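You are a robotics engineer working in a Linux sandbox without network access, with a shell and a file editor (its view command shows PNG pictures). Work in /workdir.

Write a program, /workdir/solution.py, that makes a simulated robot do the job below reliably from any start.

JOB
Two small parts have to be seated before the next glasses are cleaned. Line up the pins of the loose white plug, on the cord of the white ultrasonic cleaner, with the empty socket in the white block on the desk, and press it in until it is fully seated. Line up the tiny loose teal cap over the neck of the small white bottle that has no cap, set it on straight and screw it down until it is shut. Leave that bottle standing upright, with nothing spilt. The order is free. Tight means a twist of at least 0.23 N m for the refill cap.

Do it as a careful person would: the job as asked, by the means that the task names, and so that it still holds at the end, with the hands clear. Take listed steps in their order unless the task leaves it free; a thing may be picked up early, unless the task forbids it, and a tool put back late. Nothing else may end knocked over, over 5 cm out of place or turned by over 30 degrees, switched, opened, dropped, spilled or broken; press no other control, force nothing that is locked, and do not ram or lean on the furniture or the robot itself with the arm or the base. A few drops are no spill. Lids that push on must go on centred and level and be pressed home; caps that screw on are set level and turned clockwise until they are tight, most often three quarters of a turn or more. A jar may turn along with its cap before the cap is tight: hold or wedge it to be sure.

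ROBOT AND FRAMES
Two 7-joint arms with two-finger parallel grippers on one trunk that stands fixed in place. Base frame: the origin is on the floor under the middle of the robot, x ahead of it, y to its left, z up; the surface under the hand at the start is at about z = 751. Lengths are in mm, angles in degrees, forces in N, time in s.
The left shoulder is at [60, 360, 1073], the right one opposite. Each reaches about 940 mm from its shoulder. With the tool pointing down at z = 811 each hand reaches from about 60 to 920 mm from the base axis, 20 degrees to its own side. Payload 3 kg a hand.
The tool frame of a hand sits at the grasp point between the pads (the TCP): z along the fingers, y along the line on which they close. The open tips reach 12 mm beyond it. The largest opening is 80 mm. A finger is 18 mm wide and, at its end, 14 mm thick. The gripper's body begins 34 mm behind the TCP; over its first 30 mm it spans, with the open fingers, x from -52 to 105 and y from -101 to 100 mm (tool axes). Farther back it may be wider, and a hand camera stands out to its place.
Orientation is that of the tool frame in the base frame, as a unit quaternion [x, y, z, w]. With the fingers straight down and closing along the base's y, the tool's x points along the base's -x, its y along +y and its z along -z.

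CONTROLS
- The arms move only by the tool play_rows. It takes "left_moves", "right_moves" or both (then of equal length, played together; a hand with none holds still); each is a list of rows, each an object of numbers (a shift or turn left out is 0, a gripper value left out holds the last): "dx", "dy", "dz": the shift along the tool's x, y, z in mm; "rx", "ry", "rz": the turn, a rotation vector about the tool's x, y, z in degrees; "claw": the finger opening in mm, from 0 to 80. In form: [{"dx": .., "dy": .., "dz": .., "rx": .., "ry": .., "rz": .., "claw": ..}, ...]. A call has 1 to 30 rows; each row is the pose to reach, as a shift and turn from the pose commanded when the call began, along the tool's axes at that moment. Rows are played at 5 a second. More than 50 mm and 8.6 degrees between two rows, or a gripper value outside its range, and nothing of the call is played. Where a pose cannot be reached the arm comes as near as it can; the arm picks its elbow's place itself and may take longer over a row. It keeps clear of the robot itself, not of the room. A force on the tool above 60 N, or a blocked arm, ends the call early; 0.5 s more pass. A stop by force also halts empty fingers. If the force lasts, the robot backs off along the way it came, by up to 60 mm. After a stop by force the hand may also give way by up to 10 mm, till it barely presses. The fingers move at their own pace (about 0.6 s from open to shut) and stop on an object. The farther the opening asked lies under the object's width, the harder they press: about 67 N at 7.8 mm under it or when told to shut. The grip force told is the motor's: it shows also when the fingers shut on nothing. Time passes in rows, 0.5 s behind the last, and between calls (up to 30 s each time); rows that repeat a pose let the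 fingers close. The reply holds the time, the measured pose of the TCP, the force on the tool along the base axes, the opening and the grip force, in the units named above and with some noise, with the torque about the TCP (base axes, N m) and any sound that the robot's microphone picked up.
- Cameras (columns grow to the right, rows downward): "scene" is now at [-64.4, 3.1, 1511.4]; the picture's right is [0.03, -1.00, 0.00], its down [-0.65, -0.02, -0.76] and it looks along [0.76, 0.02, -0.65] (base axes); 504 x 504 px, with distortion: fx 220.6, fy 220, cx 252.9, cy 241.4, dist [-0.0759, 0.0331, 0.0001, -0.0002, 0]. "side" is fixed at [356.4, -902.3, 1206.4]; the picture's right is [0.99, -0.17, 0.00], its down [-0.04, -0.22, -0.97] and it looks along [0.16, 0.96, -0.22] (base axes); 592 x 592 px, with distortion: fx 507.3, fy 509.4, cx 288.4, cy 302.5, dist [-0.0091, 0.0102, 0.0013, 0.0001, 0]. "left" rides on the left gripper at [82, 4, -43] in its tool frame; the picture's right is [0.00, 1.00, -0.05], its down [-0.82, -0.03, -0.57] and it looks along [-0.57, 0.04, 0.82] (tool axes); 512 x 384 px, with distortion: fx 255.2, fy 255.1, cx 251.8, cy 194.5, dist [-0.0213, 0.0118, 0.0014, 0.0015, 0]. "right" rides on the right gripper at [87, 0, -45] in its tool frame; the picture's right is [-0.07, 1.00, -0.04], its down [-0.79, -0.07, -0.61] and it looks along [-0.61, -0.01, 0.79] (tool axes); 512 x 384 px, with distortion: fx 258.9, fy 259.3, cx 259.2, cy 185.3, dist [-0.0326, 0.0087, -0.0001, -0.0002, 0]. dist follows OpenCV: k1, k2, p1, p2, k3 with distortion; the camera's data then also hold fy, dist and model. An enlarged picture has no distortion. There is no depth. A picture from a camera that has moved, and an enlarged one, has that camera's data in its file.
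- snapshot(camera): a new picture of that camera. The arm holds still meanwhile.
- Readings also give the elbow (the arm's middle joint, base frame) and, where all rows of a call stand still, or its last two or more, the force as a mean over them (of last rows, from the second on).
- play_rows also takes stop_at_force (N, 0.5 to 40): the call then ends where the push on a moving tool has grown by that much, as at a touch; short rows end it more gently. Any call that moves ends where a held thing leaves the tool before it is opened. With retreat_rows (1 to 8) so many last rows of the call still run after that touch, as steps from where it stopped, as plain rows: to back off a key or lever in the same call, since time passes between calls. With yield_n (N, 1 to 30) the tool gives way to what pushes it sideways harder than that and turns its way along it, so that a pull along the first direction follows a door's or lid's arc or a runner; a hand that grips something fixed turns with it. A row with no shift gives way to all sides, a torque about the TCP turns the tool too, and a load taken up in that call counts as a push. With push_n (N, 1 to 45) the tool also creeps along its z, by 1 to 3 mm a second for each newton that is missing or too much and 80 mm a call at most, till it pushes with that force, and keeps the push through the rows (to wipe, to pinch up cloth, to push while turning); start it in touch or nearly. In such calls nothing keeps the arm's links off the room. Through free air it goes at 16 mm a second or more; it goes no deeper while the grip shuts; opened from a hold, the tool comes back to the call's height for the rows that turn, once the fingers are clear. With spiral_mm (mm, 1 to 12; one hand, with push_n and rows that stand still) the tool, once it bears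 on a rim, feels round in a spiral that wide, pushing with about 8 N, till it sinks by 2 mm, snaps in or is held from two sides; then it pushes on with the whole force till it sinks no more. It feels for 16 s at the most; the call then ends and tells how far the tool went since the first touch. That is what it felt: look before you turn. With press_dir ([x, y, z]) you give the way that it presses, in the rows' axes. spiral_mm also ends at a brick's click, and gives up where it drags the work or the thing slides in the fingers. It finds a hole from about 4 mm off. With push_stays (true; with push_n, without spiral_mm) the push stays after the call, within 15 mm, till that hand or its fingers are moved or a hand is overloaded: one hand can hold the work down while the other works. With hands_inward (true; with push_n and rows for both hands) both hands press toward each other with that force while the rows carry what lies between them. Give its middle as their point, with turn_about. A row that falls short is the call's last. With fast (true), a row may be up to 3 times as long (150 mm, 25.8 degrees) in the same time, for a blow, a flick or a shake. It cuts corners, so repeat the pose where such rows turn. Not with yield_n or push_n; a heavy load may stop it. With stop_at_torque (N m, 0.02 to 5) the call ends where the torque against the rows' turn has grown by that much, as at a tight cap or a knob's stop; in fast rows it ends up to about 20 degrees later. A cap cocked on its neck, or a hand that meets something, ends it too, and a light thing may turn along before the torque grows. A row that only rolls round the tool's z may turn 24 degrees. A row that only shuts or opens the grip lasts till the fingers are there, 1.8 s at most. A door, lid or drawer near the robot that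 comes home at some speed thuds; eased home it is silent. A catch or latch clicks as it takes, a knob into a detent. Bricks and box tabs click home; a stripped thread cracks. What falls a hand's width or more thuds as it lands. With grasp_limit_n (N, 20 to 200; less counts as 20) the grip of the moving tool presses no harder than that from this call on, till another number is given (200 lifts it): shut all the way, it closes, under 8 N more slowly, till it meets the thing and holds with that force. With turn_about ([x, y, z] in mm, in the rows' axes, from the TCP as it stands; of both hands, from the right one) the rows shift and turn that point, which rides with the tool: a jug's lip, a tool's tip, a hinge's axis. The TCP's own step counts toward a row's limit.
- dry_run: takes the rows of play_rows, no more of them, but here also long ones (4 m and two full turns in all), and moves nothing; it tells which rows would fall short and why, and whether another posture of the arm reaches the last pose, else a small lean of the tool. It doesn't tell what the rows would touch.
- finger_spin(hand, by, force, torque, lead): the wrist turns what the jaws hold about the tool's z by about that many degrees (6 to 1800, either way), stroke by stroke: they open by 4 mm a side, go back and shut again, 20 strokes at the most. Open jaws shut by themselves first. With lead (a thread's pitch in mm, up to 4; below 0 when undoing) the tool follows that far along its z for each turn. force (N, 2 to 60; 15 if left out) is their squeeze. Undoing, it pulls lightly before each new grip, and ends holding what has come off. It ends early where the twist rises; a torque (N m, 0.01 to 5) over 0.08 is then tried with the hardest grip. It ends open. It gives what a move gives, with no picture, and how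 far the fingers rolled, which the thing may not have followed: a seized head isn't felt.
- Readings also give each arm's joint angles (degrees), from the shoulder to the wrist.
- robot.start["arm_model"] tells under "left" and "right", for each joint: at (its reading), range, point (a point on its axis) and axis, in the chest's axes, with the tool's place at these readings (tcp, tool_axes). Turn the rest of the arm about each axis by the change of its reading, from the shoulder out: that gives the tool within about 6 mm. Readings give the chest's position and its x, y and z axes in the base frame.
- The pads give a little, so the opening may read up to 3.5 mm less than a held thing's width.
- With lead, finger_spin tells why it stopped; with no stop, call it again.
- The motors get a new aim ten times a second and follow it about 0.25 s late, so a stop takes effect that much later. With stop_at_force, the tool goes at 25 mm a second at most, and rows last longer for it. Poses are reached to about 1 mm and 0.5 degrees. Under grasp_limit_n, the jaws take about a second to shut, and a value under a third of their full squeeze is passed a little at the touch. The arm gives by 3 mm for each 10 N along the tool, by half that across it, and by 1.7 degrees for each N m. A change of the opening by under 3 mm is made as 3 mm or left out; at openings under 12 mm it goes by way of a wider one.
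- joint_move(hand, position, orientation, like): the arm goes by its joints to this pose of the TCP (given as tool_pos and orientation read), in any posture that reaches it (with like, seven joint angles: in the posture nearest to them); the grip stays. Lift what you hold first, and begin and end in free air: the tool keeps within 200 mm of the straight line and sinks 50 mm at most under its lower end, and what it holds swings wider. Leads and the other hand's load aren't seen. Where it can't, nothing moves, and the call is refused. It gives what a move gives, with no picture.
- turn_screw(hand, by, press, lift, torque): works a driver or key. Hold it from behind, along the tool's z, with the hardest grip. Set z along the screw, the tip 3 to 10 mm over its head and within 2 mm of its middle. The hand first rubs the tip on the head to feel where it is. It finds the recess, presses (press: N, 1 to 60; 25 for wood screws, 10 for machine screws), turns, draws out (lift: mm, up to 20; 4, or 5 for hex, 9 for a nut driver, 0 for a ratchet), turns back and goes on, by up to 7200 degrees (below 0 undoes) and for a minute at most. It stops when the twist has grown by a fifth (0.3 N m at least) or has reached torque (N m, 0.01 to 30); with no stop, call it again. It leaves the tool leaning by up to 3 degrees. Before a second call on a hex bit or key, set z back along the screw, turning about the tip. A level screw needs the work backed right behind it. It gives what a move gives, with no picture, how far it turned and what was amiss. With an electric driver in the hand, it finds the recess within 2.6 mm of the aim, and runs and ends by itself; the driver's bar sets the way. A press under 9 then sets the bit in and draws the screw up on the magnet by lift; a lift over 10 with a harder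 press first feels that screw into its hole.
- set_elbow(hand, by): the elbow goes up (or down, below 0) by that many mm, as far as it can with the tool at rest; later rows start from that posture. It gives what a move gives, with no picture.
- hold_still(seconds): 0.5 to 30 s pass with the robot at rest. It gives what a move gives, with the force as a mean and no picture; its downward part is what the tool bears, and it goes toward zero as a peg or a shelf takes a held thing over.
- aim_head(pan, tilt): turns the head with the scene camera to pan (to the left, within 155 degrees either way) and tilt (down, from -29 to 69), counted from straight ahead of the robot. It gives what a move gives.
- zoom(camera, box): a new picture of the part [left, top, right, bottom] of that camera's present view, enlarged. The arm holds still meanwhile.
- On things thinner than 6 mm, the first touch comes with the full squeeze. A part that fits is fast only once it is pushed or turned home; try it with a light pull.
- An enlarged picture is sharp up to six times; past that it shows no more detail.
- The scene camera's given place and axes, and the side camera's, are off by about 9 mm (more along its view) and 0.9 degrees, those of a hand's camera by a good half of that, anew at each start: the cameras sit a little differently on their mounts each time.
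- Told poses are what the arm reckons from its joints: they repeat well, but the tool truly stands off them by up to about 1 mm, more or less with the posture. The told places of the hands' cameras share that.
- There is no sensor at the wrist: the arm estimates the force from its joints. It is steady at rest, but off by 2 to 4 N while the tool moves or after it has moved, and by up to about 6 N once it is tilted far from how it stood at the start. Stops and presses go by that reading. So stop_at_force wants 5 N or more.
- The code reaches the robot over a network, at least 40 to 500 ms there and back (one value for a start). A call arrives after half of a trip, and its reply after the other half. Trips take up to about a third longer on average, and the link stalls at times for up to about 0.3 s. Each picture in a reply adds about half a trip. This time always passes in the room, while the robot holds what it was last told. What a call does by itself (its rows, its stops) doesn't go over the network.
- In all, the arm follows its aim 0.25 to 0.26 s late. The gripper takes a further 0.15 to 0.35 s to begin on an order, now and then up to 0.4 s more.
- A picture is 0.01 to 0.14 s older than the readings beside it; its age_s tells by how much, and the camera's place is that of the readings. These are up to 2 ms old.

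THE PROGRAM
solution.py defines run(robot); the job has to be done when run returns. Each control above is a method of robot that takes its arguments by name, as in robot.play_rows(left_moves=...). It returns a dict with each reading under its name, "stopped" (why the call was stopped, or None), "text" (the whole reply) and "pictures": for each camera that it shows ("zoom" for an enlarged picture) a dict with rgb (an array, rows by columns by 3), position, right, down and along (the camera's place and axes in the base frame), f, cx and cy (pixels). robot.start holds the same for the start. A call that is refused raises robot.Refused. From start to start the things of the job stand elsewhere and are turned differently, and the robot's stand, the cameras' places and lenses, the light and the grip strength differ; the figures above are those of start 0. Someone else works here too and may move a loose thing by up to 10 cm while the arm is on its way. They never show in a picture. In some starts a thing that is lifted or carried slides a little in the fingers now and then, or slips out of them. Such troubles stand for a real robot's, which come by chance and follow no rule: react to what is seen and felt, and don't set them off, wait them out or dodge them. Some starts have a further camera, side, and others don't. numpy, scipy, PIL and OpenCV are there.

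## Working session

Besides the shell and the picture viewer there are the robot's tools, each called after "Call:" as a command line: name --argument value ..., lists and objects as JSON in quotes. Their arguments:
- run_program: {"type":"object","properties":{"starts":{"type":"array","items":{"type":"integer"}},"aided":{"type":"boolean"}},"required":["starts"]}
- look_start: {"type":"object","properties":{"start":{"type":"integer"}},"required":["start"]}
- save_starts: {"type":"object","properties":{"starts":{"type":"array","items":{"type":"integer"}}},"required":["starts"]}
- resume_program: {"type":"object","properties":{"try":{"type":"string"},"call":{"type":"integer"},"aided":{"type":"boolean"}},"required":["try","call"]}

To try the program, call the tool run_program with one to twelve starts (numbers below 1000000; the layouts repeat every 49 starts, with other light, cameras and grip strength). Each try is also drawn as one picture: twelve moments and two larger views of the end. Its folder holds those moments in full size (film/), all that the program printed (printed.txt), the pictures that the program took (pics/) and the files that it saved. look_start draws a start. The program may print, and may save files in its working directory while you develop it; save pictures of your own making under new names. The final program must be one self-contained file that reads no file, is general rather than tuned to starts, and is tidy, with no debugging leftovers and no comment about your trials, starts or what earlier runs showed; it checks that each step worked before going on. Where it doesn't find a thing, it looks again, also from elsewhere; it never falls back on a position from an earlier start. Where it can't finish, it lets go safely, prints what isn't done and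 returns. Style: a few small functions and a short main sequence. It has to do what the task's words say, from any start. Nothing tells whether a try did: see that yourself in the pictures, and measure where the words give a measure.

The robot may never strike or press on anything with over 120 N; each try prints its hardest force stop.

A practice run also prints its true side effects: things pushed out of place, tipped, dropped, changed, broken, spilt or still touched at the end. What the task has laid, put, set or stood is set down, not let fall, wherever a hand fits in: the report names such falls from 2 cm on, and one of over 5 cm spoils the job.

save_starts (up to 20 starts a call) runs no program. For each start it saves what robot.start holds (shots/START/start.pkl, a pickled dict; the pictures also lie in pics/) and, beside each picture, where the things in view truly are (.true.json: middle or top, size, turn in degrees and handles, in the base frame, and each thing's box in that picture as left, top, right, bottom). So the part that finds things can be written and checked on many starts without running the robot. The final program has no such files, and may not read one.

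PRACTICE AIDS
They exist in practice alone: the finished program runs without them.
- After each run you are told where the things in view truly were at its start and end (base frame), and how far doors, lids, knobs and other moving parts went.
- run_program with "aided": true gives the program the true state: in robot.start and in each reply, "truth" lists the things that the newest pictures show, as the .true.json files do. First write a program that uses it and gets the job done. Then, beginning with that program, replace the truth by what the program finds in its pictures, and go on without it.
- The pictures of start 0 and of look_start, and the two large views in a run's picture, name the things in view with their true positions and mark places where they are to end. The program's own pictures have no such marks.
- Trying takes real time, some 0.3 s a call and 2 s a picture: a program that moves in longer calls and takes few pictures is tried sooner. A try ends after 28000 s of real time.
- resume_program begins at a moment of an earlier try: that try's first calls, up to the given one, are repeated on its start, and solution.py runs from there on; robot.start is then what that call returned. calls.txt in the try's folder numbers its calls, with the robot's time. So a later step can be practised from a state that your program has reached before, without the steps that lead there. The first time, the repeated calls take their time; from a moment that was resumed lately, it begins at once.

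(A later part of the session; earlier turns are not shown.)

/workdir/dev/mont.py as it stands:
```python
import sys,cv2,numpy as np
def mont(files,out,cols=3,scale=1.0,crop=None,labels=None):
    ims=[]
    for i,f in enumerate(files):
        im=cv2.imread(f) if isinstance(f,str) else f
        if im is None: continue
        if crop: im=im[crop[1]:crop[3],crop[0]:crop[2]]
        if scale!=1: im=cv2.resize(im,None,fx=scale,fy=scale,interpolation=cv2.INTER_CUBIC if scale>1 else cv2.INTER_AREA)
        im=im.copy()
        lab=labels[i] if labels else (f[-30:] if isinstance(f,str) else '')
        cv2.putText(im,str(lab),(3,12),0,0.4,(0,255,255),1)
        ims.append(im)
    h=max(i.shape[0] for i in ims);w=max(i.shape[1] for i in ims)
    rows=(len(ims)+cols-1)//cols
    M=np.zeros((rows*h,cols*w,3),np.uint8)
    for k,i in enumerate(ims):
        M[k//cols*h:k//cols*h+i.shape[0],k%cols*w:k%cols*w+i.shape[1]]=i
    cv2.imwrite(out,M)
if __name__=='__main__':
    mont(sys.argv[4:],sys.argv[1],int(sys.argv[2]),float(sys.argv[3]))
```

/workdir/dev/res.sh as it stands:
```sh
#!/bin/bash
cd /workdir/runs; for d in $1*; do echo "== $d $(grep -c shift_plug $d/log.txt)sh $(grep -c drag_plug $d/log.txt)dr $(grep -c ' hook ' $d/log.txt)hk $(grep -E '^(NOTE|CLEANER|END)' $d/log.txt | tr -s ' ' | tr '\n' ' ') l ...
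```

Call:
run_program --starts '[562,564,567,571,572,575,576,578,582,583,584,568]' --aided true

```text
start 562: the program ran to its end; ended at 861 s after 583 calls; force stops 0; side effects: none; picture: runs/093_start562/film.png
truly, at the start (base frame, mm): ultrasonic cleaner plug middle [866.0, 54.0, 760.0], turned -35.0 degrees; socket middle [952.0, -49.0, 819.0], turned -85.0 degrees; refill bottle middle [497.0, 328.0, 791.0], turned -36.0 degrees; cleaner start button middle [678.0, 265.0, 823.0], slid to -0.0 (shut 0.0, open 2.0); cleaner lid middle [734.0, 330.0, 832.0], turned to -0.0 degrees (shut 0.0, open 98.0); ultrasonic cleaner middle [723.0, 329.0, 781.0], turned -85.0 degrees; refill cap middle [653.0, 616.0, 840.0], turned -48.0 degrees; empty refill bottle middle [653.0, 616.0, 792.0], turned -48.0 degrees; lens brush middle [720.0, 522.0, 747.0], turned 32.0 degrees; measuring jug middle [488.0, 696.0, 811.0], turned -85.0 degrees; keyboard middle [927.0, 296.0, 1027.0], turned -86.0 degrees
truly, at the end (base frame, mm): ultrasonic cleaner plug middle [938.0, -50.0, 819.0], turned -87.0 degrees; socket middle [952.0, -49.0, 819.0], turned -85.0 degrees; refill bottle middle [501.0, 324.0, 791.0], turned -36.0 degrees; refill cap middle [501.0, 324.0, 838.0], turned 113.0 degrees
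truly, parts that move: cleaner start button slides from 0 (shut) to 2 (open) mm: -0 at the start, -0 to -0 on the way, -0 at the end; cleaner lid turns from 0 (shut) to 98 (open) degrees: -0 at the start, -0 to -0 on the way, -0 at the end; reading glasses left temple turns from 84 (shut) to 0 (open) degrees: 0 at the start, 0 to 0 on the way, 0 at the end; desk lamp switch slides from 0 (shut) to 2 (open) mm: -0 at the start, -0 to -0 on the way, -0 at the end; reading glasses right temple turns from 88 (shut) to 0 (open) degrees: 0 at the start, 0 to 0 on the way, 0 at the end; computer power button slides from 0 (shut) to 2 (open) mm: -0 at the start, -0 to -0 on the way, -0 at the end; top pedestal drawer slides from 0 (shut) to 455 (open) mm: 0 at the start, 0 to 0 on the way, 0 at the end; middle pedestal drawer slides from 0 (shut) to 455 (open) mm: 0 at the start, 0 to 0 on the way, 0 at the end
plug_in, try 1: what the hand carried slipped out or got caught

start 564: the program ran to its end; ended at 626 s after 463 calls; force stops 0; side effects: none; picture: runs/093_start564/film.png
truly, at the start (base frame, mm): ultrasonic cleaner plug middle [727.0, 29.0, 774.0], turned 13.0 degrees; socket middle [938.0, -104.0, 831.0], turned -89.0 degrees; refill bottle middle [540.0, 94.0, 803.0], turned -149.0 degrees; cleaner start button middle [683.0, 226.0, 835.0], slid to -0.0 (shut 0.0, open 2.0); cleaner lid middle [743.0, 287.0, 844.0], turned to -0.0 degrees (shut 0.0, open 98.0); ultrasonic cleaner middle [732.0, 287.0, 794.0], turned -89.0 degrees; keyboard middle [924.0, 221.0, 1040.0], turned -87.0 degrees; lens brush middle [751.0, 445.0, 760.0], turned 0.0 degrees; refill cap middle [671.0, 598.0, 852.0], turned -47.0 degrees; refill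 cap middle [562.0, -10.0, 759.0], turned -76.0 degrees; reading glasses middle [875.0, 190.0, 776.0], turned -81.0 degrees; ultrasonic cleaner cord middle [782.0, 35.0, 771.0]; empty refill bottle middle [671.0, 598.0, 805.0], turned -47.0 degrees
truly, at the end (base frame, mm): ultrasonic cleaner plug middle [925.0, -104.0, 831.0], turned -89.0 degrees; socket middle [938.0, -104.0, 831.0], turned -89.0 degrees; refill bottle middle [544.0, 99.0, 803.0], turned -150.0 degrees; measuring jug middle [461.0, 658.0, 824.0], turned -127.0 degrees
truly, parts that move: cleaner start button slides from 0 (shut) to 2 (open) mm: -0 at the start, -0 to -0 on the way, -0 at the end; cleaner lid turns from 0 (shut) to 98 (open) degrees: -0 at the start, -0 to -0 on the way, -0 at the end; reading glasses left temple turns from 84 (shut) to 0 (open) degrees: 0 at the start, 0 to 0 on the way, 0 at the end; desk lamp switch slides from 0 (shut) to 2 (open) mm: -0 at the start, -0 to -0 on the way, -0 at the end; reading glasses right temple turns from 88 (shut) to 0 (open) degrees: 0 at the start, 0 to 0 on the way, 0 at the end; top pedestal drawer slides from 0 (shut) to 455 (open) mm: 0 at the start, 0 to 0 on the way, 0 at the end; middle pedestal drawer slides from 0 (shut) to 455 (open) mm: 0 at the start, 0 to 0 on the way, 0 at the end

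start 567: the program ran to its end; ended at 677 s after 421 calls; force stops 0; side effects: none; picture: runs/093_start567/film.png
truly, at the start (base frame, mm): ultrasonic cleaner plug middle [786.0, 75.0, 760.0], turned -25.0 degrees; socket middle [921.0, -96.0, 819.0], turned -87.0 degrees; refill bottle middle [417.0, -42.0, 791.0], turned 52.0 degrees; cleaner start button middle [659.0, 227.0, 823.0], slid to -0.0 (shut 0.0, open 2.0); cleaner lid middle [717.0, 290.0, 832.0], turned to -0.0 degrees (shut 0.0, open 98.0); ultrasonic cleaner middle [706.0, 289.0, 781.0], turned -87.0 degrees; refill cap middle [530.0, 12.0, 746.0], turned -91.0 degrees; keyboard middle [912.0, 216.0, 1028.0], turned -92.0 degrees
truly, at the end (base frame, mm): ultrasonic cleaner plug middle [908.0, -96.0, 819.0], turned -87.0 degrees; socket middle [921.0, -96.0, 819.0], turned -87.0 degrees; refill bottle middle [419.0, -38.0, 791.0], turned 54.0 degrees; refill cap middle [631.0, 584.0, 840.0], turned -100.0 degrees; measuring jug middle [483.0, 665.0, 811.0], turned -87.0 degrees
truly, parts that move: cleaner start button slides from 0 (shut) to 2 (open) mm: -0 at the start, -0 to -0 on the way, -0 at the end; cleaner lid turns from 0 (shut) to 98 (open) degrees: -0 at the start, -0 to -0 on the way, -0 at the end; reading glasses left temple turns from 84 (shut) to 0 (open) degrees: 0 at the start, 0 to 0 on the way, 0 at the end; desk lamp switch slides from 0 (shut) to 2 (open) mm: -0 at the start, -0 to -0 on the way, -0 at the end; reading glasses right temple turns from 88 (shut) to 0 (open) degrees: 0 at the start, 0 to 0 on the way, 0 at the end; computer power button slides from 0 (shut) to 2 (open) mm: -0 at the start, -0 to -0 on the way, -0 at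 the end; top pedestal drawer slides from 0 (shut) to 455 (open) mm: 0 at the start, 0 to 0 on the way, 0 at the end; middle pedestal drawer slides from 0 (shut) to 455 (open) mm: 0 at the start, 0 to 0 on the way, 0 at the end

start 571: the program ran to its end; ended at 871 s after 586 calls; force stops 0; side effects: none; picture: runs/093_start571/film.png
truly, at the start (base frame, mm): ultrasonic cleaner plug middle [703.0, -15.0, 774.0], turned -154.0 degrees; socket middle [951.0, -277.0, 837.0], turned -96.0 degrees; refill bottle middle [553.0, 68.0, 809.0], turned -103.0 degrees; refill cap middle [590.0, -137.0, 764.0], turned -72.0 degrees; cleaner start button middle [736.0, 80.0, 841.0], slid to -0.0 (shut 0.0, open 2.0); ultrasonic cleaner cord middle [764.0, -30.0, 824.0]; cleaner lid middle [803.0, 134.0, 850.0], turned to -0.0 degrees (shut 0.0, open 98.0)
truly, at the end (base frame, mm): ultrasonic cleaner plug middle [937.0, -276.0, 837.0], turned -96.0 degrees; socket middle [951.0, -277.0, 837.0], turned -96.0 degrees; refill bottle middle [555.0, 70.0, 809.0], turned -104.0 degrees; measuring jug middle [619.0, 561.0, 829.0], turned -139.0 degrees
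truly, parts that move: cleaner start button slides from 0 (shut) to 2 (open) mm: -0 at the start, -0 to -0 on the way, -0 at the end; cleaner lid turns from 0 (shut) to 98 (open) degrees: -0 at the start, -0 to -0 on the way, -0 at the end; reading glasses left temple turns from 84 (shut) to 0 (open) degrees: 0 at the start, 0 to 0 on the way, 0 at the end; desk lamp switch slides from 0 (shut) to 2 (open) mm: -0 at the start, -0 to -0 on the way, -0 at the end; reading glasses right temple turns from 88 (shut) to 0 (open) degrees: 0 at the start, 0 to 0 on the way, 0 at the end; computer power button slides from 0 (shut) to 2 (open) mm: -0 at the start, -0 to -0 on the way, -0 at the end; monitor screen turns from 0 (shut) to 15 (open) degrees: -0 at the start, -0 to -0 on the way, -0 at the end; top pedestal drawer slides from 0 (shut) to 455 (open) mm: 0 at the start, 0 to 0 on the way, 0 at the end
plug_in, try 1: the fingers missed what they should take

start 572: the program ran to its end; ended at 1122 s after 797 calls; force stops 0; side effects: none; picture: runs/093_start572/film.png
truly, at the start (base frame, mm): ultrasonic cleaner plug middle [855.0, 41.0, 763.0], turned -118.0 degrees; socket middle [830.0, -145.0, 820.0], turned -90.0 degrees; refill bottle middle [387.0, 273.0, 792.0], turned 150.0 degrees; keyboard middle [826.0, 180.0, 1029.0], turned -88.0 degrees; cleaner lid middle [647.0, 251.0, 833.0], turned to -0.0 degrees (shut 0.0, open 98.0); cleaner start button middle [585.0, 191.0, 824.0], slid to -0.0 (shut 0.0, open 2.0); ultrasonic cleaner middle [636.0, 251.0, 783.0], turned -90.0 degrees; refill cap middle [591.0, 544.0, 841.0], turned -145.0 degrees; empty refill bottle middle [591.0, 544.0, 794.0], turned -145.0 degrees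; ultrasonic cleaner cord middle [721.0, 68.0, 803.0]; computer mouse middle [1016.0, 20.0, 1036.0], turned -126.0 degrees
truly, at the end (base frame, mm): ultrasonic cleaner plug middle [817.0, -145.0, 820.0], turned -90.0 degrees; socket middle [830.0, -145.0, 820.0], turned -90.0 degrees; refill bottle middle [385.0, 272.0, 792.0], turned 150.0 degrees; refill cap middle [591.0, 544.0, 841.0], turned -145.0 degrees; refill cap middle [385.0, 272.0, 840.0], turned 25.0 degrees; measuring jug middle [429.0, 674.0, 813.0], turned -97.0 degrees
truly, parts that move: cleaner lid turns from 0 (shut) to 98 (open) degrees: -0 at the start, -0 to -0 on the way, -0 at the end; cleaner start button slides from 0 (shut) to 2 (open) mm: -0 at the start, -0 to -0 on the way, -0 at the end; reading glasses left temple turns from 84 (shut) to 0 (open) degrees: 0 at the start, 0 to 0 on the way, 0 at the end; reading glasses right temple turns from 88 (shut) to 0 (open) degrees: 0 at the start, 0 to 0 on the way, 0 at the end; desk lamp switch slides from 0 (shut) to 2 (open) mm: -0 at the start, -0 to -0 on the way, -0 at the end; top pedestal drawer slides from 0 (shut) to 455 (open) mm: 0 at the start, 0 to 0 on the way, 0 at the end; middle pedestal drawer slides from 0 (shut) to 455 (open) mm: 0 at the start, 0 to 0 on the way, 0 at the end
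plug_in, try 1: what the hand carried slipped out or got caught
shut_bottle, try 1: what the hand carried slipped out or got caught
shut_bottle, try 2: what the hand carried slipped out or got caught
shut_bottle, try 3: what the hand carried slipped out or got caught

start 575: the program ran to its end; ended at 783 s after 646 calls; force stops 0; side effects: refill tipped; refill was pushed out of place; picture: runs/093_start575/film.png
truly, at the start (base frame, mm): ultrasonic cleaner plug middle [698.0, -90.0, 767.0], turned -55.0 degrees; socket middle [924.0, -294.0, 828.0], turned -96.0 degrees; refill bottle middle [580.0, 120.0, 800.0], turned -47.0 degrees; cleaner start button middle [713.0, 65.0, 832.0], slid to -0.0 (shut 0.0, open 2.0); refill cap middle [565.0, -131.0, 755.0], turned -38.0 degrees; cleaner lid middle [781.0, 118.0, 841.0], turned to -0.0 degrees (shut 0.0, open 98.0); ultrasonic cleaner middle [770.0, 119.0, 790.0], turned -96.0 degrees; refill cap middle [745.0, 414.0, 849.0], turned -135.0 degrees
truly, at the end (base frame, mm): ultrasonic cleaner plug middle [910.0, -292.0, 828.0], turned -98.0 degrees; socket middle [924.0, -294.0, 828.0], turned -96.0 degrees; refill bottle middle [590.0, -110.0, 770.0], turned 139.0 degrees; measuring jug middle [607.0, 524.0, 820.0], turned -96.0 degrees
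truly, parts that move: cleaner start button slides from 0 (shut) to 2 (open) mm: -0 at the start, -0 to -0 on the way, -0 at the end; cleaner lid turns from 0 (shut) to 98 (open) degrees: -0 at the start, -0 to -0 on the way, -0 at the end; reading glasses left temple turns from 84 (shut) to 0 (open) degrees: 0 at the start, 0 to 0 on the way, 0 at the end; reading glasses right temple turns from 88 (shut) to 0 (open) degrees: 0 at the start, 0 to 0 on the way, 0 at the end; top pedestal drawer slides from 0 (shut) to 455 (open) mm: 0 at the start, 0 to 0 on the way, 0 at the end; desk lamp switch slides from 0 (shut) to 2 (open) mm: -0 at the start, -0 to -0 on the way, -0 at the end; middle pedestal drawer slides from 0 (shut) to 455 (open) mm: 0 at the start, 0 to 0 on the way, 0 at the end
plug_in, try 1: the fingers missed what they should take
shut_bottle, try 1: no standing bottle was found
shut_bottle, try 2: no standing bottle was found
shut_bottle, try 3: no standing bottle was found
shut_bottle, try 4: no standing bottle was found
shut_bottle, try 5: no standing bottle was found
shut_bottle, try 6: no standing bottle was found
shut_bottle, try 7: no standing bottle was found
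shut_bottle, try 8: no standing bottle was found
shut_bottle, try 9: no standing bottle was found
shut_bottle, try 10: no standing bottle was found
Not done: the cap is not screwed tight on the bottle.

start 576: the program ran to its end; ended at 697 s after 498 calls; force stops 0; side effects: none; picture: runs/093_start576/film.png
truly, at the start (base frame, mm): ultrasonic cleaner plug middle [583.0, 34.0, 760.0], turned -103.0 degrees; socket middle [825.0, -130.0, 819.0], turned -86.0 degrees; refill bottle middle [426.0, 176.0, 791.0], turned 172.0 degrees; keyboard middle [797.0, 194.0, 1027.0], turned -84.0 degrees; cleaner lid middle [614.0, 252.0, 832.0], turned to -0.0 degrees (shut 0.0, open 98.0); cleaner start button middle [556.0, 188.0, 823.0], slid to -0.0 (shut 0.0, open 2.0); ultrasonic cleaner middle [603.0, 251.0, 781.0], turned -86.0 degrees; monitor screen middle [887.0, 592.0, 1246.0], turned to -0.0 degrees (shut 0.0, open 15.0); refill cap middle [535.0, 534.0, 840.0], turned -61.0 degrees; reading glasses middle [755.0, 162.0, 762.0], turned -78.0 degrees; monitor middle [926.0, 595.0, 1108.0], turned -86.0 degrees
truly, at the end (base frame, mm): ultrasonic cleaner plug middle [812.0, -131.0, 819.0], turned -86.0 degrees; socket middle [825.0, -130.0, 819.0], turned -86.0 degrees; refill bottle middle [432.0, 180.0, 791.0], turned 174.0 degrees; refill cap middle [535.0, 534.0, 840.0], turned -61.0 degrees; measuring jug middle [337.0, 615.0, 811.0], turned -77.0 degrees; empty refill bottle middle [535.0, 534.0, 792.0], turned -61.0 degrees
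truly, parts that move: cleaner lid turns from 0 (shut) to 98 (open) degrees: -0 at the start, -0 to -0 on the way, -0 at the end; cleaner start button slides from 0 (shut) to 2 (open) mm: -0 at the start, -0 to -0 on the way, -0 at the end; monitor screen turns from 0 (shut) to 15 (open) degrees: -0 at the start, -0 to -0 on the way, -0 at the end; reading glasses left temple turns from 84 (shut) to 0 (open) degrees: 0 at the start, 0 to 0 on the way, 0 at the end; desk lamp switch slides from 0 (shut) to 2 (open) mm: -0 at the start, -0 to -0 on the way, -0 at the end; reading glasses right temple turns from 88 (shut) to 0 (open) degrees: 0 at the start, 0 to 0 on the way, 0 at the end; top pedestal drawer slides from 0 (shut) to 455 (open) mm: 0 at the start, 0 to 0 on the way, 0 at the end; middle pedestal drawer slides from 0 (shut) to 455 (open) mm: 0 at the start, 0 to 0 on the way, 0 at the end
plug_in, try 1: the fingers missed what they should take

start 578: the program ran to its end; ended at 695 s after 478 calls; force stops 0; side effects: none; picture: runs/093_start578/film.png
truly, at the start (base frame, mm): ultrasonic cleaner plug middle [800.0, -36.0, 769.0], turned -146.0 degrees; socket middle [968.0, -255.0, 831.0], turned -94.0 degrees; refill bottle middle [471.0, 142.0, 803.0], turned -128.0 degrees; cleaner start button middle [747.0, 98.0, 835.0], slid to -0.0 (shut 0.0, open 2.0); cleaner lid middle [812.0, 153.0, 844.0], turned to -0.0 degrees (shut 0.0, open 98.0); refill cap middle [772.0, 469.0, 852.0], turned -113.0 degrees; ultrasonic cleaner middle [801.0, 153.0, 794.0], turned -94.0 degrees; measuring jug middle [652.0, 497.0, 824.0], turned -75.0 degrees; refill cap middle [588.0, -105.0, 759.0], turned -75.0 degrees; empty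 refill bottle middle [772.0, 469.0, 805.0], turned -113.0 degrees; keyboard middle [986.0, 69.0, 1040.0], turned -92.0 degrees
truly, at the end (base frame, mm): ultrasonic cleaner plug middle [954.0, -254.0, 831.0], turned -94.0 degrees; socket middle [968.0, -255.0, 831.0], turned -94.0 degrees; refill bottle middle [472.0, 143.0, 803.0], turned -127.0 degrees
truly, parts that move: cleaner start button slides from 0 (shut) to 2 (open) mm: -0 at the start, -0 to -0 on the way, -0 at the end; cleaner lid turns from 0 (shut) to 98 (open) degrees: -0 at the start, -0 to -0 on the way, -0 at the end; reading glasses left temple turns from 84 (shut) to 0 (open) degrees: 0 at the start, 0 to 0 on the way, 0 at the end; reading glasses right temple turns from 88 (shut) to 0 (open) degrees: 0 at the start, 0 to 0 on the way, 0 at the end; computer power button slides from 0 (shut) to 2 (open) mm: -0 at the start, -0 to -0 on the way, -0 at the end; top pedestal drawer slides from 0 (shut) to 455 (open) mm: 0 at the start, 0 to 0 on the way, 0 at the end; middle pedestal drawer slides from 0 (shut) to 455 (open) mm: 0 at the start, 0 to 0 on the way, 0 at the end

start 582: the program ran to its end; ended at 817 s after 455 calls; force stops 0; side effects: none; picture: runs/093_start582/film.png
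truly, at the start (base frame, mm): ultrasonic cleaner plug middle [621.0, -76.0, 780.0], turned -66.0 degrees; socket middle [841.0, -188.0, 837.0], turned -96.0 degrees; refill bottle middle [349.0, -60.0, 809.0], turned 92.0 degrees; cleaner start button middle [627.0, 169.0, 841.0], slid to -0.0 (shut 0.0, open 2.0); cleaner lid middle [694.0, 223.0, 850.0], turned to -0.0 degrees (shut 0.0, open 98.0); keyboard middle [865.0, 136.0, 1047.0], turned -94.0 degrees; ultrasonic cleaner middle [683.0, 224.0, 800.0], turned -96.0 degrees; ultrasonic cleaner cord middle [652.0, -31.0, 785.0]; refill cap middle [470.0, -45.0, 764.0], turned -80.0 degrees; reading glasses middle [814.0, 111.0, 782.0], turned -88.0 degrees
truly, at the end (base frame, mm): ultrasonic cleaner plug middle [827.0, -187.0, 837.0], turned -96.0 degrees; socket middle [841.0, -188.0, 837.0], turned -96.0 degrees; refill bottle middle [350.0, -62.0, 809.0], turned 91.0 degrees
truly, parts that move: cleaner start button slides from 0 (shut) to 2 (open) mm: -0 at the start, -0 to -0 on the way, -0 at the end; cleaner lid turns from 0 (shut) to 98 (open) degrees: -0 at the start, -0 to -0 on the way, -0 at the end; reading glasses left temple turns from 84 (shut) to 0 (open) degrees: 0 at the start, 0 to 0 on the way, 0 at the end; desk lamp switch slides from 0 (shut) to 2 (open) mm: -0 at the start, -0 to -0 on the way, -0 at the end; reading glasses right temple turns from 88 (shut) to 0 (open) degrees: 0 at the start, 0 to 0 on the way, 0 at the end; top pedestal drawer slides from 0 (shut) to 455 (open) mm: 0 at the start, 0 to 0 on the way, 0 at the end; computer power button slides from 0 (shut) to 2 (open) mm: -0 at the start, -0 to -0 on the way, -0 at the end; middle pedestal drawer slides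 from 0 (shut) to 455 (open) mm: 0 at the start, 0 to 0 on the way, 0 at the end
plug_in, try 1: the fingers missed what they should take

start 583: the program ran to its end; ended at 754 s after 525 calls; force stops 0; side effects: none; picture: runs/093_start583/film.png
truly, at the start (base frame, mm): ultrasonic cleaner plug middle [778.0, 27.0, 778.0], turned -171.0 degrees; socket middle [785.0, -112.0, 835.0], turned -92.0 degrees; refill bottle middle [436.0, 122.0, 807.0], turned -174.0 degrees; keyboard middle [808.0, 237.0, 1044.0], turned -92.0 degrees; cleaner lid middle [613.0, 289.0, 848.0], turned to -0.0 degrees (shut 0.0, open 98.0); cleaner start button middle [549.0, 231.0, 839.0], slid to -0.0 (shut 0.0, open 2.0); ultrasonic cleaner middle [602.0, 290.0, 797.0], turned -92.0 degrees; refill cap middle [569.0, 594.0, 856.0], turned -37.0 degrees; refill cap middle [398.0, 18.0, 762.0], turned -70.0 degrees; ultrasonic cleaner cord middle [681.0, 87.0, 812.0]
truly, at the end (base frame, mm): ultrasonic cleaner plug middle [771.0, -112.0, 835.0], turned -92.0 degrees; socket middle [785.0, -112.0, 835.0], turned -92.0 degrees; refill bottle middle [438.0, 125.0, 807.0], turned -173.0 degrees; refill cap middle [569.0, 594.0, 856.0], turned -37.0 degrees; measuring jug middle [411.0, 682.0, 827.0], turned -92.0 degrees; empty refill bottle middle [569.0, 594.0, 808.0], turned -37.0 degrees; cleaner lid middle [601.0, 284.0, 848.0], turned to -0.0 degrees (shut 0.0, open 98.0)
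truly, parts that move: cleaner lid turns from 0 (shut) to 98 (open) degrees: -0 at the start, -0 to -0 on the way, -0 at the end; cleaner start button slides from 0 (shut) to 2 (open) mm: -0 at the start, -0 to -0 on the way, -0 at the end; reading glasses left temple turns from 84 (shut) to 0 (open) degrees: 0 at the start, 0 to 0 on the way, 0 at the end; desk lamp switch slides from 0 (shut) to 2 (open) mm: -0 at the start, -0 to -0 on the way, -0 at the end; reading glasses right temple turns from 88 (shut) to 0 (open) degrees: 0 at the start, 0 to 0 on the way, 0 at the end; computer power button slides from 0 (shut) to 2 (open) mm: -0 at the start, -0 to -0 on the way, -0 at the end; top pedestal drawer slides from 0 (shut) to 455 (open) mm: 0 at the start, 0 to 0 on the way, 0 at the end; monitor screen turns from 0 (shut) to 15 (open) degrees: -0 at the start, -0 to -0 on the way, -0 at the end

start 584: the program ran to its end; ended at 647 s after 467 calls; force stops 0; side effects: none; picture: runs/093_start584/film.png
truly, at the start (base frame, mm): ultrasonic cleaner plug middle [828.0, -93.0, 760.0], turned 70.0 degrees; socket middle [829.0, -242.0, 819.0], turned -87.0 degrees; refill bottle middle [404.0, 141.0, 791.0], turned 60.0 degrees; keyboard middle [813.0, 52.0, 1028.0], turned -86.0 degrees; cleaner lid middle [625.0, 143.0, 832.0], turned to -0.0 degrees (shut 0.0, open 98.0); cleaner start button middle [566.0, 81.0, 823.0], slid to -0.0 (shut 0.0, open 2.0); ultrasonic cleaner middle [614.0, 143.0, 781.0], turned -87.0 degrees; computer mouse middle [972.0, -103.0, 1035.0], turned -102.0 degrees; refill cap middle [543.0, 453.0, 840.0], turned -33.0 degrees
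truly, at the end (base frame, mm): ultrasonic cleaner plug middle [815.0, -243.0, 819.0], turned -89.0 degrees; socket middle [829.0, -242.0, 819.0], turned -87.0 degrees; refill bottle middle [405.0, 142.0, 791.0], turned 60.0 degrees; refill cap middle [543.0, 453.0, 840.0], turned -33.0 degrees; measuring jug middle [391.0, 518.0, 811.0], turned -87.0 degrees; empty refill bottle middle [543.0, 453.0, 792.0], turned -33.0 degrees
truly, parts that move: cleaner lid turns from 0 (shut) to 98 (open) degrees: -0 at the start, -0 to -0 on the way, -0 at the end; cleaner start button slides from 0 (shut) to 2 (open) mm: -0 at the start, -0 to -0 on the way, -0 at the end; reading glasses left temple turns from 84 (shut) to 0 (open) degrees: 0 at the start, 0 to 0 on the way, 0 at the end; reading glasses right temple turns from 88 (shut) to 0 (open) degrees: 0 at the start, 0 to 0 on the way, 0 at the end; desk lamp switch slides from 0 (shut) to 2 (open) mm: -0 at the start, -0 to -0 on the way, -0 at the end; monitor screen turns from 0 (shut) to 15 (open) degrees: -0 at the start, -0 to -0 on the way, -0 at the end; computer power button slides from 0 (shut) to 2 (open) mm: -0 at the start, -0 to -0 on the way, -0 at the end; top pedestal drawer slides from 0 (shut) to 455 (open) mm: 0 at the start, 0 to 0 on the way, 0 at the end
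shut_bottle, try 1: what the hand carried slipped out or got caught

start 568: the program ran to its end; ended at 511 s after 368 calls; force stops 0; side effects: none; picture: runs/093_start568/film.png
truly, at the start (base frame, mm): ultrasonic cleaner plug middle [559.0, -14.0, 772.0], turned 135.0 degrees; socket middle [817.0, -124.0, 829.0], turned -91.0 degrees; refill bottle middle [427.0, 160.0, 801.0], turned 101.0 degrees; cleaner start button middle [576.0, 216.0, 833.0], slid to -0.0 (shut 0.0, open 2.0); cleaner lid middle [638.0, 275.0, 842.0], turned to -0.0 degrees (shut 0.0, open 98.0); keyboard middle [816.0, 201.0, 1037.0], turned -89.0 degrees; ultrasonic cleaner middle [628.0, 275.0, 791.0], turned -91.0 degrees; ultrasonic cleaner cord middle [651.0, 44.0, 778.0]; refill cap middle [426.0, -6.0, 756.0], turned -47.0 degrees; refill cap middle [574.0, 569.0, 850.0], turned -147.0 degrees; reading glasses middle [774.0, 173.0, 771.0], turned -83.0 degrees; empty refill bottle middle [574.0, 569.0, 802.0], turned -147.0 degrees; lens brush middle [732.0, 463.0, 757.0], turned -57.0 degrees; computer mouse middle [977.0, 28.0, 1045.0], turned -106.0 degrees
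truly, at the end (base frame, mm): ultrasonic cleaner plug middle [804.0, -123.0, 829.0], turned -91.0 degrees; socket middle [817.0, -124.0, 829.0], turned -91.0 degrees; refill bottle middle [429.0, 163.0, 801.0], turned 103.0 degrees; refill cap middle [574.0, 569.0, 850.0], turned -147.0 degrees; measuring jug middle [426.0, 627.0, 821.0], turned -36.0 degrees; empty refill bottle middle [574.0, 569.0, 802.0], turned -147.0 degrees
truly, parts that move: cleaner start button slides from 0 (shut) to 2 (open) mm: -0 at the start, -0 to -0 on the way, -0 at the end; cleaner lid turns from 0 (shut) to 98 (open) degrees: -0 at the start, -0 to -0 on the way, -0 at the end; reading glasses left temple turns from 84 (shut) to 0 (open) degrees: 0 at the start, 0 to 0 on the way, 0 at the end; reading glasses right temple turns from 88 (shut) to 0 (open) degrees: 0 at the start, 0 to 0 on the way, 0 at the end; desk lamp switch slides from 0 (shut) to 2 (open) mm: -0 at the start, -0 to -0 on the way, -0 at the end; computer power button slides from 0 (shut) to 2 (open) mm: -0 at the start, -0 to -0 on the way, -0 at the end; top pedestal drawer slides from 0 (shut) to 455 (open) mm: 0 at the start, 0 to 0 on the way, 0 at the end; middle pedestal drawer slides from 0 (shut) to 455 (open) mm: 0 at the start, 0 to 0 on the way, 0 at the end
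```

```bash
cd /workdir; dev/res.sh 093; grep -v -E "^  (press|touch|near|in [0-9]|after)" runs/093_start575/log.txt | cut -c1-220 | head -60
```

```text
== 093_start562 1sh 0dr 2hk NOTE CAP [ 0. 0. 47.] PLUG [-14. -1. 0.] CLEANER moved [0. 0. 0.] END 857.9  leant: thud:0
TROUBLE plug_in what the hand carried slipped out or got caught 
== 093_start564 0sh 0dr 2hk NOTE CAP [ 0. 0. 48.] PLUG [-13. 0. 0.] CLEANER moved [0. 0. 0.] END 622.8  leant: thud:0
== 093_start567 0sh 0dr 1hk NOTE CAP [ 0. 0. 47.] PLUG [-13. 0. 0.] CLEANER moved [0. 0. 0.] END 672.8  leant: thud:0
== 093_start568 0sh 0dr 1hk NOTE CAP [ 0. 0. 47.] PLUG [-13. 1. 0.] CLEANER moved [0. 0. 0.] END 507.1  leant: thud:0
== 093_start571 2sh 0dr 1hk NOTE CAP [ 0. 0. 47.] PLUG [-14. 1. 0.] CLEANER moved [0. 0. 0.] END 868.1  leant: thud:0
TROUBLE plug_in the fingers missed what they should take 
== 093_start572 0sh 1dr 1hk NOTE CAP [ 0. 0. 48.] PLUG [-13. 0. 0.] CLEANER moved [-8. -3. 0.] END 1118.8  leant: thud:2
TROUBLE plug_in what the hand carried slipped out or got caught 
TROUBLE shut_bottle what the hand carried slipped out or got caught 
TROUBLE shut_bottle what the hand carried slipped out or got caught 
TROUBLE shut_bottle what the hand carried slipped out or got caught 
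== 093_start575 0sh 0dr 3hk NOTE CAP [-34. -39. 0.] PLUG [-14. 2. 0.] CLEANER moved [0. 0. 0.] END 780.3  leant: thud:1
TROUBLE plug_in the fingers missed what they should take 
TROUBLE shut_bottle no standing bottle was found 
TROUBLE shut_bottle no standing bottle was found 
TROUBLE shut_bottle no standing bottle was found 
TROUBLE shut_bottle no standing bottle was found 
TROUBLE shut_bottle no standing bottle was found 
TROUBLE shut_bottle no standing bottle was found 
TROUBLE shut_bottle no standing bottle was found 
TROUBLE shut_bottle no standing bottle was found 
TROUBLE shut_bottle no standing bottle was found 
TROUBLE shut_bottle no standing bottle was found 
== 093_start576 0sh 0dr 3hk NOTE CAP [ 0. 0. 47.] PLUG [-13. -1. 0.] CLEANER moved [0. 0. 0.] END 694.2  leant: thud:0
TROUBLE plug_in the fingers missed what they should take 
== 093_start578 1sh 1dr 1hk NOTE CAP [ 0. 0. 48.] PLUG [-14. 1. 0.] CLEANER moved [0. 0. 0.] END 691.5  leant: thud:0
== 093_start582 0sh 0dr 1hk NOTE CAP [ 0. 0. 47.] PLUG [-14. 1. 0.] CLEANER moved [0. 0. 0.] END 810.6  leant: thud:0
TROUBLE plug_in the fingers missed what they should take 
== 093_start583 0sh 1dr 1hk NOTE CAP [ 0. 0. 47.] PLUG [-14. 0. 0.] CLEANER moved [-12. -4. 0.] END 751.1  leant: thud:0
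== 093_start584 1sh 0dr 2hk NOTE CAP [ 0. 0. 47.] PLUG [-14. -1. 0.] CLEANER moved [0. 0. 0.] END 643.6  leant: thud:1
TROUBLE shut_bottle what the hand carried slipped out or got caught 
#57 survey  socket [ 926.9 -294.8  823.9] yaw -96.1 [ 0.2 -1.2 -1.3  0.3  0.2 -0.9] [-4.4 -7.   0.3 -0.2  0.3  0.4] [ 2.6  1.6 -3.2 -0.2 -0.1 -0.1] n=10 (5s)
#59 measure Fit(0.99 [584.6 120.8 743.9] z[0. 0. 1.] h180) bottle scene 
#60 find_bottle [584.63 120.76 743.86] | False  
#61 socket_is_empty True  
#73 spot_plug [700.09 -87.67 781.95]  
#88 spot_plug [696.95 -93.9  776.22]  
#88 fit_plug Fit(0.80 [702.6 -97.6 768.7] z[ 0.53 -0.77  0.36] h125) share 0.80 n4 sc 119 
#88 fit_plug Fit(0.80 [702.6 -97.6 768.7] z[ 0.53 -0.77  0.36] h125) share 0.80 n4 sc 119 
#88 fit_plug Fit(0.80 [702.6 -97.6 768.7] z[ 0.53 -0.77  0.36] h125) share 0.80 n4 sc 119 
#88 find_plug [702.6 -97.6 768.7] z[ 0.53 -0.77  0.36] h125 | arr(120, 3)  (21s)
#93 plan_plugging  NONE 
#93 plan_handing Plan(0.86 h) [ 677.8 -110.1  996.1] z[0.7  0.11 0.71] h-126 {END l21 r-48 h0.0 a0 w109} hold 2.1 (13s)
  confirm plug 0.91 [ 0.17 -0.96 -4.01] [-0.14  0.03 -1.51]
  confirm plug 0.92 [ 0.2  -0.75 -4.56] [ 0.09  2.7  -1.41]
  aloft 0.69 [-0.24 -0.08 -1.15] [-1.78  6.43 -1.95] (array([-0.25,  0.55,  1.11]), 46, 47)
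  aloft 0.58 [ 0.6  -0.4   1.74] [-0.59 16.82 -2.82] (array([-2.32,  0.95, -1.48]), 46, 55)
#158 hand_over FAILED the fingers missed what they should take
TROUBLE plug_in the fingers missed what they should take 
#164 measure Fit(0.99 [584.7 120.7 743.9] z[0. 0. 1.] h180) bottle scene 
#165 find_bottle [584.67 120.74 743.86] | False  
#166 socket_is_empty True  
#178 spot_plug [ 774.51 -209.07  778.53]  
#196 spot_plug [ 769.17 -204.96  777.36]  
#196 fit_plug Fit(0.81 [ 771.1 -203.7  773. ] z[0.81 0.37 0.46] h-151) share 0.81 n4 sc 123 
#196 fit_plug Fit(0.81 [ 771.1 -203.7  773. ] z[0.81 0.37 0.46] h-151) share 0.81 n4 sc 123 
#196 find_plug [ 771.1 -203.7  773. ] z[0.81 0.37 0.46] h-151 | arr(120, 3)  (14s)
#200 plan_plugging  NONE 
#200 plan_handing Plan(0.58 h) [ 677.8 -110.1  996.1] z[0.7  0.11 0.71] h-126 {END l23 r-84 h0.0 a0 w25} hold 2.3 (10s)
  confirm plug 0.97 [-0.56  0.34 -3.41] [-0.38  0.42  0.88]
  confirm plug 0.94 [-0.38  0.53 -4.09] [-0.3  -0.53  1.24]
  aloft 0.77 [2.28 0.15 1.23] [-3.67  6.64 -0.44] (array([-1.69,  0.16,  0.48]), 44, 46)
  aloft 0.72 [ 1.97 -0.53  1.7 ] [-1.63  4.24  1.53] (array([-2.23,  0.2 ,  0.43]), 44, 46)
  aloft 0.62 [-0.74 -3.6  -1.11] [ 7.16 -0.92 -1.22] (array([-2.06, -0.  ,  1.26]), 57, 51)
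  aloft 0.77 [-0.06 -1.86 -2.36] [5.14 1.28 0.37] (array([-0.81,  2.  ,  3.23]), 57, 56)
  confirm plug 0.96 [ 0.57 -1.09  0.08] [ 0.35 -0.71 -2.29]
  confirm plug 0.77 [0.03 0.86 2.58] [-7.24  0.69 -4.23]
  in hand 0.98 [-0.22 -2.76 -0.18] [ 1.42 -0.19 -1.96]
  enter 4.0 [[ -12.   65.   26.   66.  -55.   30. -138.]] (array([10.46]), array([93.49]))
#309 insert_plug   
#309 hand_over   
   #326 play_ r 483.5 [876.1, -286.4, 825.1] F [-21.7, -1.2, 3.7] Tz -0.09 0.14 gap 0.0 12.3 [  16.   60.   -7.   79. -136.   49.  -22.]  ['heard: snap']
#332 press_plug   
#339 socket_is_empty False  
#341 measure Fit(0.99 [584.7 120.7 743.9] z[0. 0. 1.] h180) bottle scene 
#342 find_bottle [584.66 120.71 743.86] | False  
#353 fit_cap Fit(0.99 [ 564.7 -131.7  746.6] z[ 0.06 -0.    1.  ] h180) hollow 1.00 
#363 measure Fit(0.99 [ 566.4 -131.3  743.4] z[0. 0. 1.] h180) cap right 
#369 measure Fit(0.99 [ 566.5 -131.   743. ] z[0. 0. 1.] h180) cap right 
#378 measure Fit(1.00 [581.4 119.9 743.4] z[0. 0. 1.] h180) bottle right 
#385 hook False held [-0.1  0.1 16.8] z[-0. -0. -1.] h-140 turn 0 depth -0.5 
#387 measure Fit(0.52 [582.7 117.  777.7] z[0. 0. 1.] h180) bottle right 
#388 measure Fit(1.00 [576.1 110.3 743.3] z[0. 0. 1.] h180) bottle right 
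#395 hook False held [-0.3  0.4 17.3] z[-0. -0. -1.] h-140 turn 10 depth -0.3 
#397 measure Fit(0.48 [581.9 115.2 777.8] z[0. 0. 1.] h180) bottle right 
#398 measure Fit(1.00 [577.1 111.  743.3] z[0. 0. 1.] h180) bottle right 
#405 hook True held [-0.4  0.4 17.3] z[-0. -0. -1.] h-140 turn -10 depth -8.2 
#407 set_cap   
#414 measure Fit(0.32 [623.  -88.5 743.9] z[0. 0. 1.] h180) bottle scene 
#415 measure Fit(0.43 [ 537.6 -113.6  743.9] z[0. 0. 1.] h180) bottle scene 
#416 measure Fit(0.36 [ 595.9 -200.   743.9] z[0. 0. 1.] h180) bottle scene 
```

```bash
cd /workdir && grep -n -A50 "^#369 measure" runs/093_start575/long.txt | cut -c1-260 | head -70
```

```text
438:#369 measure Fit(0.99 [ 566.5 -131.   743. ] z[0. 0. 1.] h180) cap right 
439-   #370 play_ r 537.4 [566.1, -130.9, 759.7] F [-2.0, 0.3, 2.2] Tz -0.07 0.07 gap 50.2 0.0 [ 16.  34.   7. 124. -10.  23.  -9.] {'stop_at_force': 12} 
440-   #371 play_ r 538.2 [566.1, -130.8, 759.7] F [-4.9, -0.5, 5.8] Tz -0.06 0.04 gap 50.0 0.0 [ 16.  34.   7. 124. -10.  23.  -9.]  
441-   #372 play_ r 539.4 [567.2, -131.0, 759.7] F [-2.3, 1.5, 3.4] Tz -0.07 0.09 gap 50.0 0.1 [ 16.  34.   7. 123. -10.  23.  -8.]  
442-   #373 play_ r 540.5 [566.7, -130.7, 759.7] F [-2.5, 2.0, 5.9] Tz -0.05 0.1 gap 50.0 0.1 [ 16.  34.   7. 123. -10.  23.  -9.]  
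443-   #374 play_ r 541.7 [566.2, -130.9, 759.6] F [-3.7, -0.1, 8.4] Tz -0.08 0.15 gap 50.0 0.0 [ 16.  34.   7. 123. -10.  23.  -9.]  
444-   #375 play_ r 542.9 [566.4, -130.5, 759.6] F [-2.0, 1.4, 7.7] Tz -0.1 0.05 gap 24.1 24.4 [ 16.  34.   7. 123. -10.  23.  -8.]  
445-   #376 play_ r 545.4 [566.4, -131.7, 880.1] F [1.6, -0.5, -1.7] Tz -0.1 0.01 gap 24.1 23.6 [ 14.  18.  11. 126.  -6.  36. -12.]  
446-   #377 play_ r 549.6 [583.4, 120.2, 893.9] F [-0.7, -0.5, -0.6] Tz -0.17 0.09 gap 24.1 24.0 [ 32.  40.  13.  87. -11.  54.   8.]  
447-   #378 zoom right
448-#378 measure Fit(1.00 [581.4 119.9 743.4] z[0. 0. 1.] h180) bottle right 
449-   #379 zoom right
450-   #380 play_ r 551.2 [574.7, 115.1, 873.2] F [1.0, 0.0, -0.5] Tz -0.03 0.03 gap 24.3 24.5 [ 33.  35.  10. 106. -15.  22.  13.]  
451-   #381 play_ r 552.3 [575.3, 113.2, 871.9] F [0.8, -0.2, -1.8] Tz -0.01 -0.02 gap 24.3 23.8 [ 33.  35.  10. 107. -16.  21.  13.]  
452-   #382 play_ r 553.5 [574.8, 114.6, 873.0] F [1.9, 1.5, -0.4] Tz 0.0 0.01 gap 24.3 24.4 [ 33.  35.   9. 106. -16.  22.  14.]  
453-   #383 play_ r 554.7 [575.3, 114.3, 872.5] F [0.2, 1.0, -1.1] Tz -0.03 -0.08 gap 24.3 23.2 [ 33.  35.  10. 106. -15.  22.  13.]  
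454-   #384 play_ r 557.0 [582.9, 122.1, 863.9] F [-1.7, -0.3, 4.7] Tz -0.03 0.02 gap 24.3 24.0 [ 33.  43.  12.  87. -11.  51.   9.]  
455-   #385 play_ r 558.6 [583.9, 123.2, 863.7] F [-0.4, -0.3, -0.4] Tz -0.01 0.05 gap 24.3 24.2 [ 33.  43.  12.  86. -11.  51.   9.] {'stop_at_force': 7} ["stopped in row 5 (right hand): the force on the tool changed by as much as was asked; the commanded pos
456-#385 hook False held [-0.1  0.1 16.8] z[-0. -0. -1.] h-140 turn 0 depth -0.5 
457-   #386 play_ r 560.0 [581.0, 118.2, 894.1] F [-0.1, -0.2, -0.6] Tz 0.04 0.0 gap 24.3 23.6 [ 32.  40.  13.  88. -10.  53.   8.]  
458-   #387 zoom right
459-#387 measure Fit(0.52 [582.7 117.  777.7] z[0. 0. 1.] h180) bottle right 
460-   #388 zoom right
461-#388 measure Fit(1.00 [576.1 110.3 743.3] z[0. 0. 1.] h180) bottle right 
462-   #389 zoom right
463-   #390 play_ r 561.7 [569.6, 105.0, 872.3] F [-0.1, -0.6, -0.6] Tz 0.05 0.06 gap 24.3 23.8 [ 31.  34.  11. 109. -18.  21.   5.]  
464-   #391 play_ r 562.9 [569.6, 103.8, 873.5] F [-0.1, 1.0, -0.3] Tz 0.12 -0.08 gap 24.3 23.8 [ 30.  33.  12. 109. -18.  21.   4.]  
465-   #392 play_ r 564.0 [569.5, 103.8, 872.2] F [0.3, -0.8, 0.5] Tz 0.08 0.07 gap 24.3 24.2 [ 31.  34.  11. 109. -18.  21.   5.]  
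466-   #393 play_ r 565.2 [568.8, 104.8, 873.1] F [0.3, -0.8, -0.5] Tz 0.1 0.06 gap 24.3 24.3 [ 31.  33.  12. 109. -18.  21.   4.]  
467-   #394 play_ r 567.6 [579.2, 112.2, 864.2] F [-1.8, 0.6, 4.8] Tz 0.04 -0.12 gap 24.3 23.6 [ 30.  42.  14.  90. -12.  50.  -1.]  
468-   #395 play_ r 569.1 [578.7, 112.6, 864.3] F [-0.4, 0.9, 0.3] Tz 0.07 -0.04 gap 24.3 23.5 [ 30.  42.  14.  90. -12.  50.  -0.] {'stop_at_force': 7} ["stopped in row 5 (right hand): the force on the tool changed by as much as was asked; the commanded pose 
469-#395 hook False held [-0.3  0.4 17.3] z[-0. -0. -1.] h-140 turn 10 depth -0.3 
470-   #396 play_ r 570.3 [576.7, 110.1, 892.9] F [1.3, 0.9, -1.4] Tz 0.06 0.01 gap 24.3 23.7 [ 31.  38.  13.  91. -10.  52.   8.]  
471-   #397 zoom right
472-#397 measure Fit(0.48 [581.9 115.2 777.8] z[0. 0. 1.] h180) bottle right 
473-   #398 zoom right
474-#398 measure Fit(1.00 [577.1 111.  743.3] z[0. 0. 1.] h180) bottle right 
475-   #399 zoom right
476-   #400 play_ r 572.0 [569.9, 104.4, 872.9] F [0.8, -0.1, -2.6] Tz 0.04 0.01 gap 24.3 23.5 [ 34.  33.   8. 109. -14.  21.  22.]  
477-   #401 play_ r 573.2 [571.1, 104.5, 872.5] F [0.6, 1.3, -1.4] Tz 0.03 -0.01 gap 24.3 24.4 [ 34.  33.   8. 109. -14.  21.  22.]  
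478-   #402 play_ r 574.4 [569.2, 105.7, 873.6] F [0.7, 1.5, -0.9] Tz 0.02 -0.03 gap 24.3 23.6 [ 34.  33.   8. 109. -14.  21.  22.]  
479-   #403 play_ r 575.5 [571.3, 104.2, 871.6] F [1.1, 0.1, -0.3] Tz -0.02 0.05 gap 24.3 23.7 [ 34.  33.   8. 109. -14.  20.  22.]  
480-   #404 play_ r 577.9 [578.3, 113.3, 862.6] F [-0.1, 1.0, -1.4] Tz 0.08 -0.11 gap 24.3 24.1 [ 34.  41.  11.  90. -10.  49.  18.]  
481-   #405 play_ r 580.1 [579.2, 112.0, 856.4] F [0.0, 0.9, -0.2] Tz 0.14 0.07 gap 24.3 23.8 [ 34.  42.  10.  90. -10.  48.  18.] {'stop_at_force': 7} ["stopped in row 7 (right hand): the force on the tool changed by as much as was asked; the commanded pose n
482-#405 hook True held [-0.4  0.4 17.3] z[-0. -0. -1.] h-140 turn -10 depth -8.2 
483-   #406 play_ r 581.2 [578.9, 112.0, 856.3] F [0.4, 1.1, -0.4] Tz 0.14 0.04 gap 50.4 0.0 [34. 42. 11. 90. -9. 49. 18.]  
484-   #407 play_ r 583.6 [578.4, 112.5, 966.1] F [-0.8, 0.5, -1.5] Tz 0.12 0.05 gap 50.4 0.0 [33. 33. 12. 87. -8. 60. 17.]  
485-#407 set_cap   
486-   #408 joint r 584.9 [617.2, -6.8, 1033.9] F [-0.4, 0.8, -0.3] Tz 0.01 -0.08 gap 50.4 0.0 [26. 21.  9. 95. -7. 64. 12.]  ['heard: thud, thud']
487-   #409 joint r 586.1 [621.6, -143.0, 1098.8] F [-0.6, -0.1, -1.0] Tz 0.07 -0.04 gap 50.4 0.2 [ 19.   8.   4. 104.  -7.  68.   6.]  
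488-   #410 joint r 587.3 [582.9, -282.8, 1154.1] F [-0.4, -0.1, -0.9] Tz -0.08 -0.04 gap 50.4 0.2 [ 12.  -6.  -1. 114.  -7.  72.  -0.]  
```

```bash
cd /workdir && ls runs/093_start575/pics | head -150 | tr '\n' ' '; cat dev/last.py; grep -h " hook " runs/09[013]*/log.txt | awk '{print $3,$NF}' | sort | uniq -c | sort -k2,2 -k3,3n | awk '{printf "%s:%s(%s) ",$2,$3,$1}'
```

```text
000_left.json 000_left.png 000_right.json 000_right.png 000_scene.json 000_scene.png 000_side.json 000_side.png 005_scene.json 005_scene.png 006_zoom.json 006_zoom.png 010_zoom.json 010_zoom.png 014_zoom.json 014_zoom.png 020_zoom.json 020_zoom.png 026_zoom.json 026_zoom.png 031_zoom.json 031_zoom.png 045_zoom.json 045_zoom.png 048_zoom.json 048_zoom.png 051_zoom.json 051_zoom.png 058_zoom.json 058_zoom.png 069_scene.json 069_scene.png 070_zoom.json 070_zoom.png 071_zoom.json 071_zoom.png 072_zoom.json 072_zoom.png 073_zoom.json 073_zoom.png 074_zoom.json 074_zoom.png 081_zoom.json 081_zoom.png 088_zoom.json 088_zoom.png 090_zoom.json 090_zoom.png 091_zoom.json 091_zoom.png 095_zoom.json 095_zoom.png 096_zoom.json 096_zoom.png 100_zoom.json 100_zoom.png 101_zoom.json 101_zoom.png 104_zoom.json 104_zoom.png 105_zoom.json 105_zoom.png 119_zoom.json 119_zoom.png 132_zoom.json 132_zoom.png 156_zoom.json 156_zoom.png 157_zoom.json 157_zoom.png 163_zoom.json 163_zoom.png 164_zoom.json 164_zoom.png 190_zoom.json 190_zoom.png 191_zoom.json 191_zoom.png 192_zoom.json 192_zoom.png 193_zoom.json 193_zoom.png 194_zoom.json 194_zoom.png 201_zoom.json 201_zoom.png 206_zoom.json 206_zoom.png 210_zoom.json 210_zoom.png 211_zoom.json 211_zoom.png 216_zoom.json 216_zoom.png 217_zoom.json 217_zoom.png 220_zoom.json 220_zoom.png 221_zoom.json 221_zoom.png 225_zoom.json 225_zoom.png 226_zoom.json 226_zoom.png 239_zoom.json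 239_zoom.png 251_zoom.json 251_zoom.png 273_zoom.json 273_zoom.png 274_zoom.json 274_zoom.png 281_zoom.json 281_zoom.png 282_zoom.json 282_zoom.png 291_zoom.json 291_zoom.png 292_zoom.json 292_zoom.png 299_zoom.json 299_zoom.png 300_zoom.json 300_zoom.png 303_zoom.json 303_zoom.png 315_zoom.json 315_zoom.png 339_zoom.json 339_zoom.png 379_zoom.json 379_zoom.png 380_zoom.json 380_zoom.png 381_zoom.json 381_zoom.png 382_zoom.json 382_zoom.png 383_zoom.json 383_zoom.png 387_zoom.json 387_zoom.png 390_zoom.json 390_zoom.png 394_zoom.json 394_zoom.png 404_zoom.json 404_zoom.png 410_zoom.json 410_zoom.png import sys,glob,cv2; sys.path.insert(0,'/workdir/dev')
from mont import mont
run,n,cols,scale=sys.argv[1],int(sys.argv[2]),int(sys.argv[3]),float(sys.argv[4])
fs=[f for d in sorted(glob.glob('/workdir/runs/%s*'%run)) for f in sorted(glob.glob(d+'/pics/*zoom.png'))[-n:]]
mont([cv2.imread(f)[::-1,::-1] if len(sys.argv)>5 else cv2.imread(f) for f in fs],'/tmp/m.png',cols,scale,labels=[f.split('/')[-3][9:]+' '+f[-12:-9] for f in fs])
False:-0.8(1) False:-0.6(2) False:-0.5(1) False:-0.4(2) False:-0.3(2) False:-0.2(1) False:-0.1(1) False:-0.0(2) False:0.1(2) False:0.2(1) False:0.3(2) False:0.4(2) True:-8.6(1) True:-8.5(2) True:-8.4(3) True:-8.3(1) True:-8.2(3) True:-8.1(3) True:-8.0(2) True:-7.9(4) True:-7.8(2) True:-7.7(3) True:-7.6(3) True:-7.5(3) True:-7.4(2) True:-7.3(1) True:-7.1(1) True:-6.6(1) True:-5.4(1) 
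```

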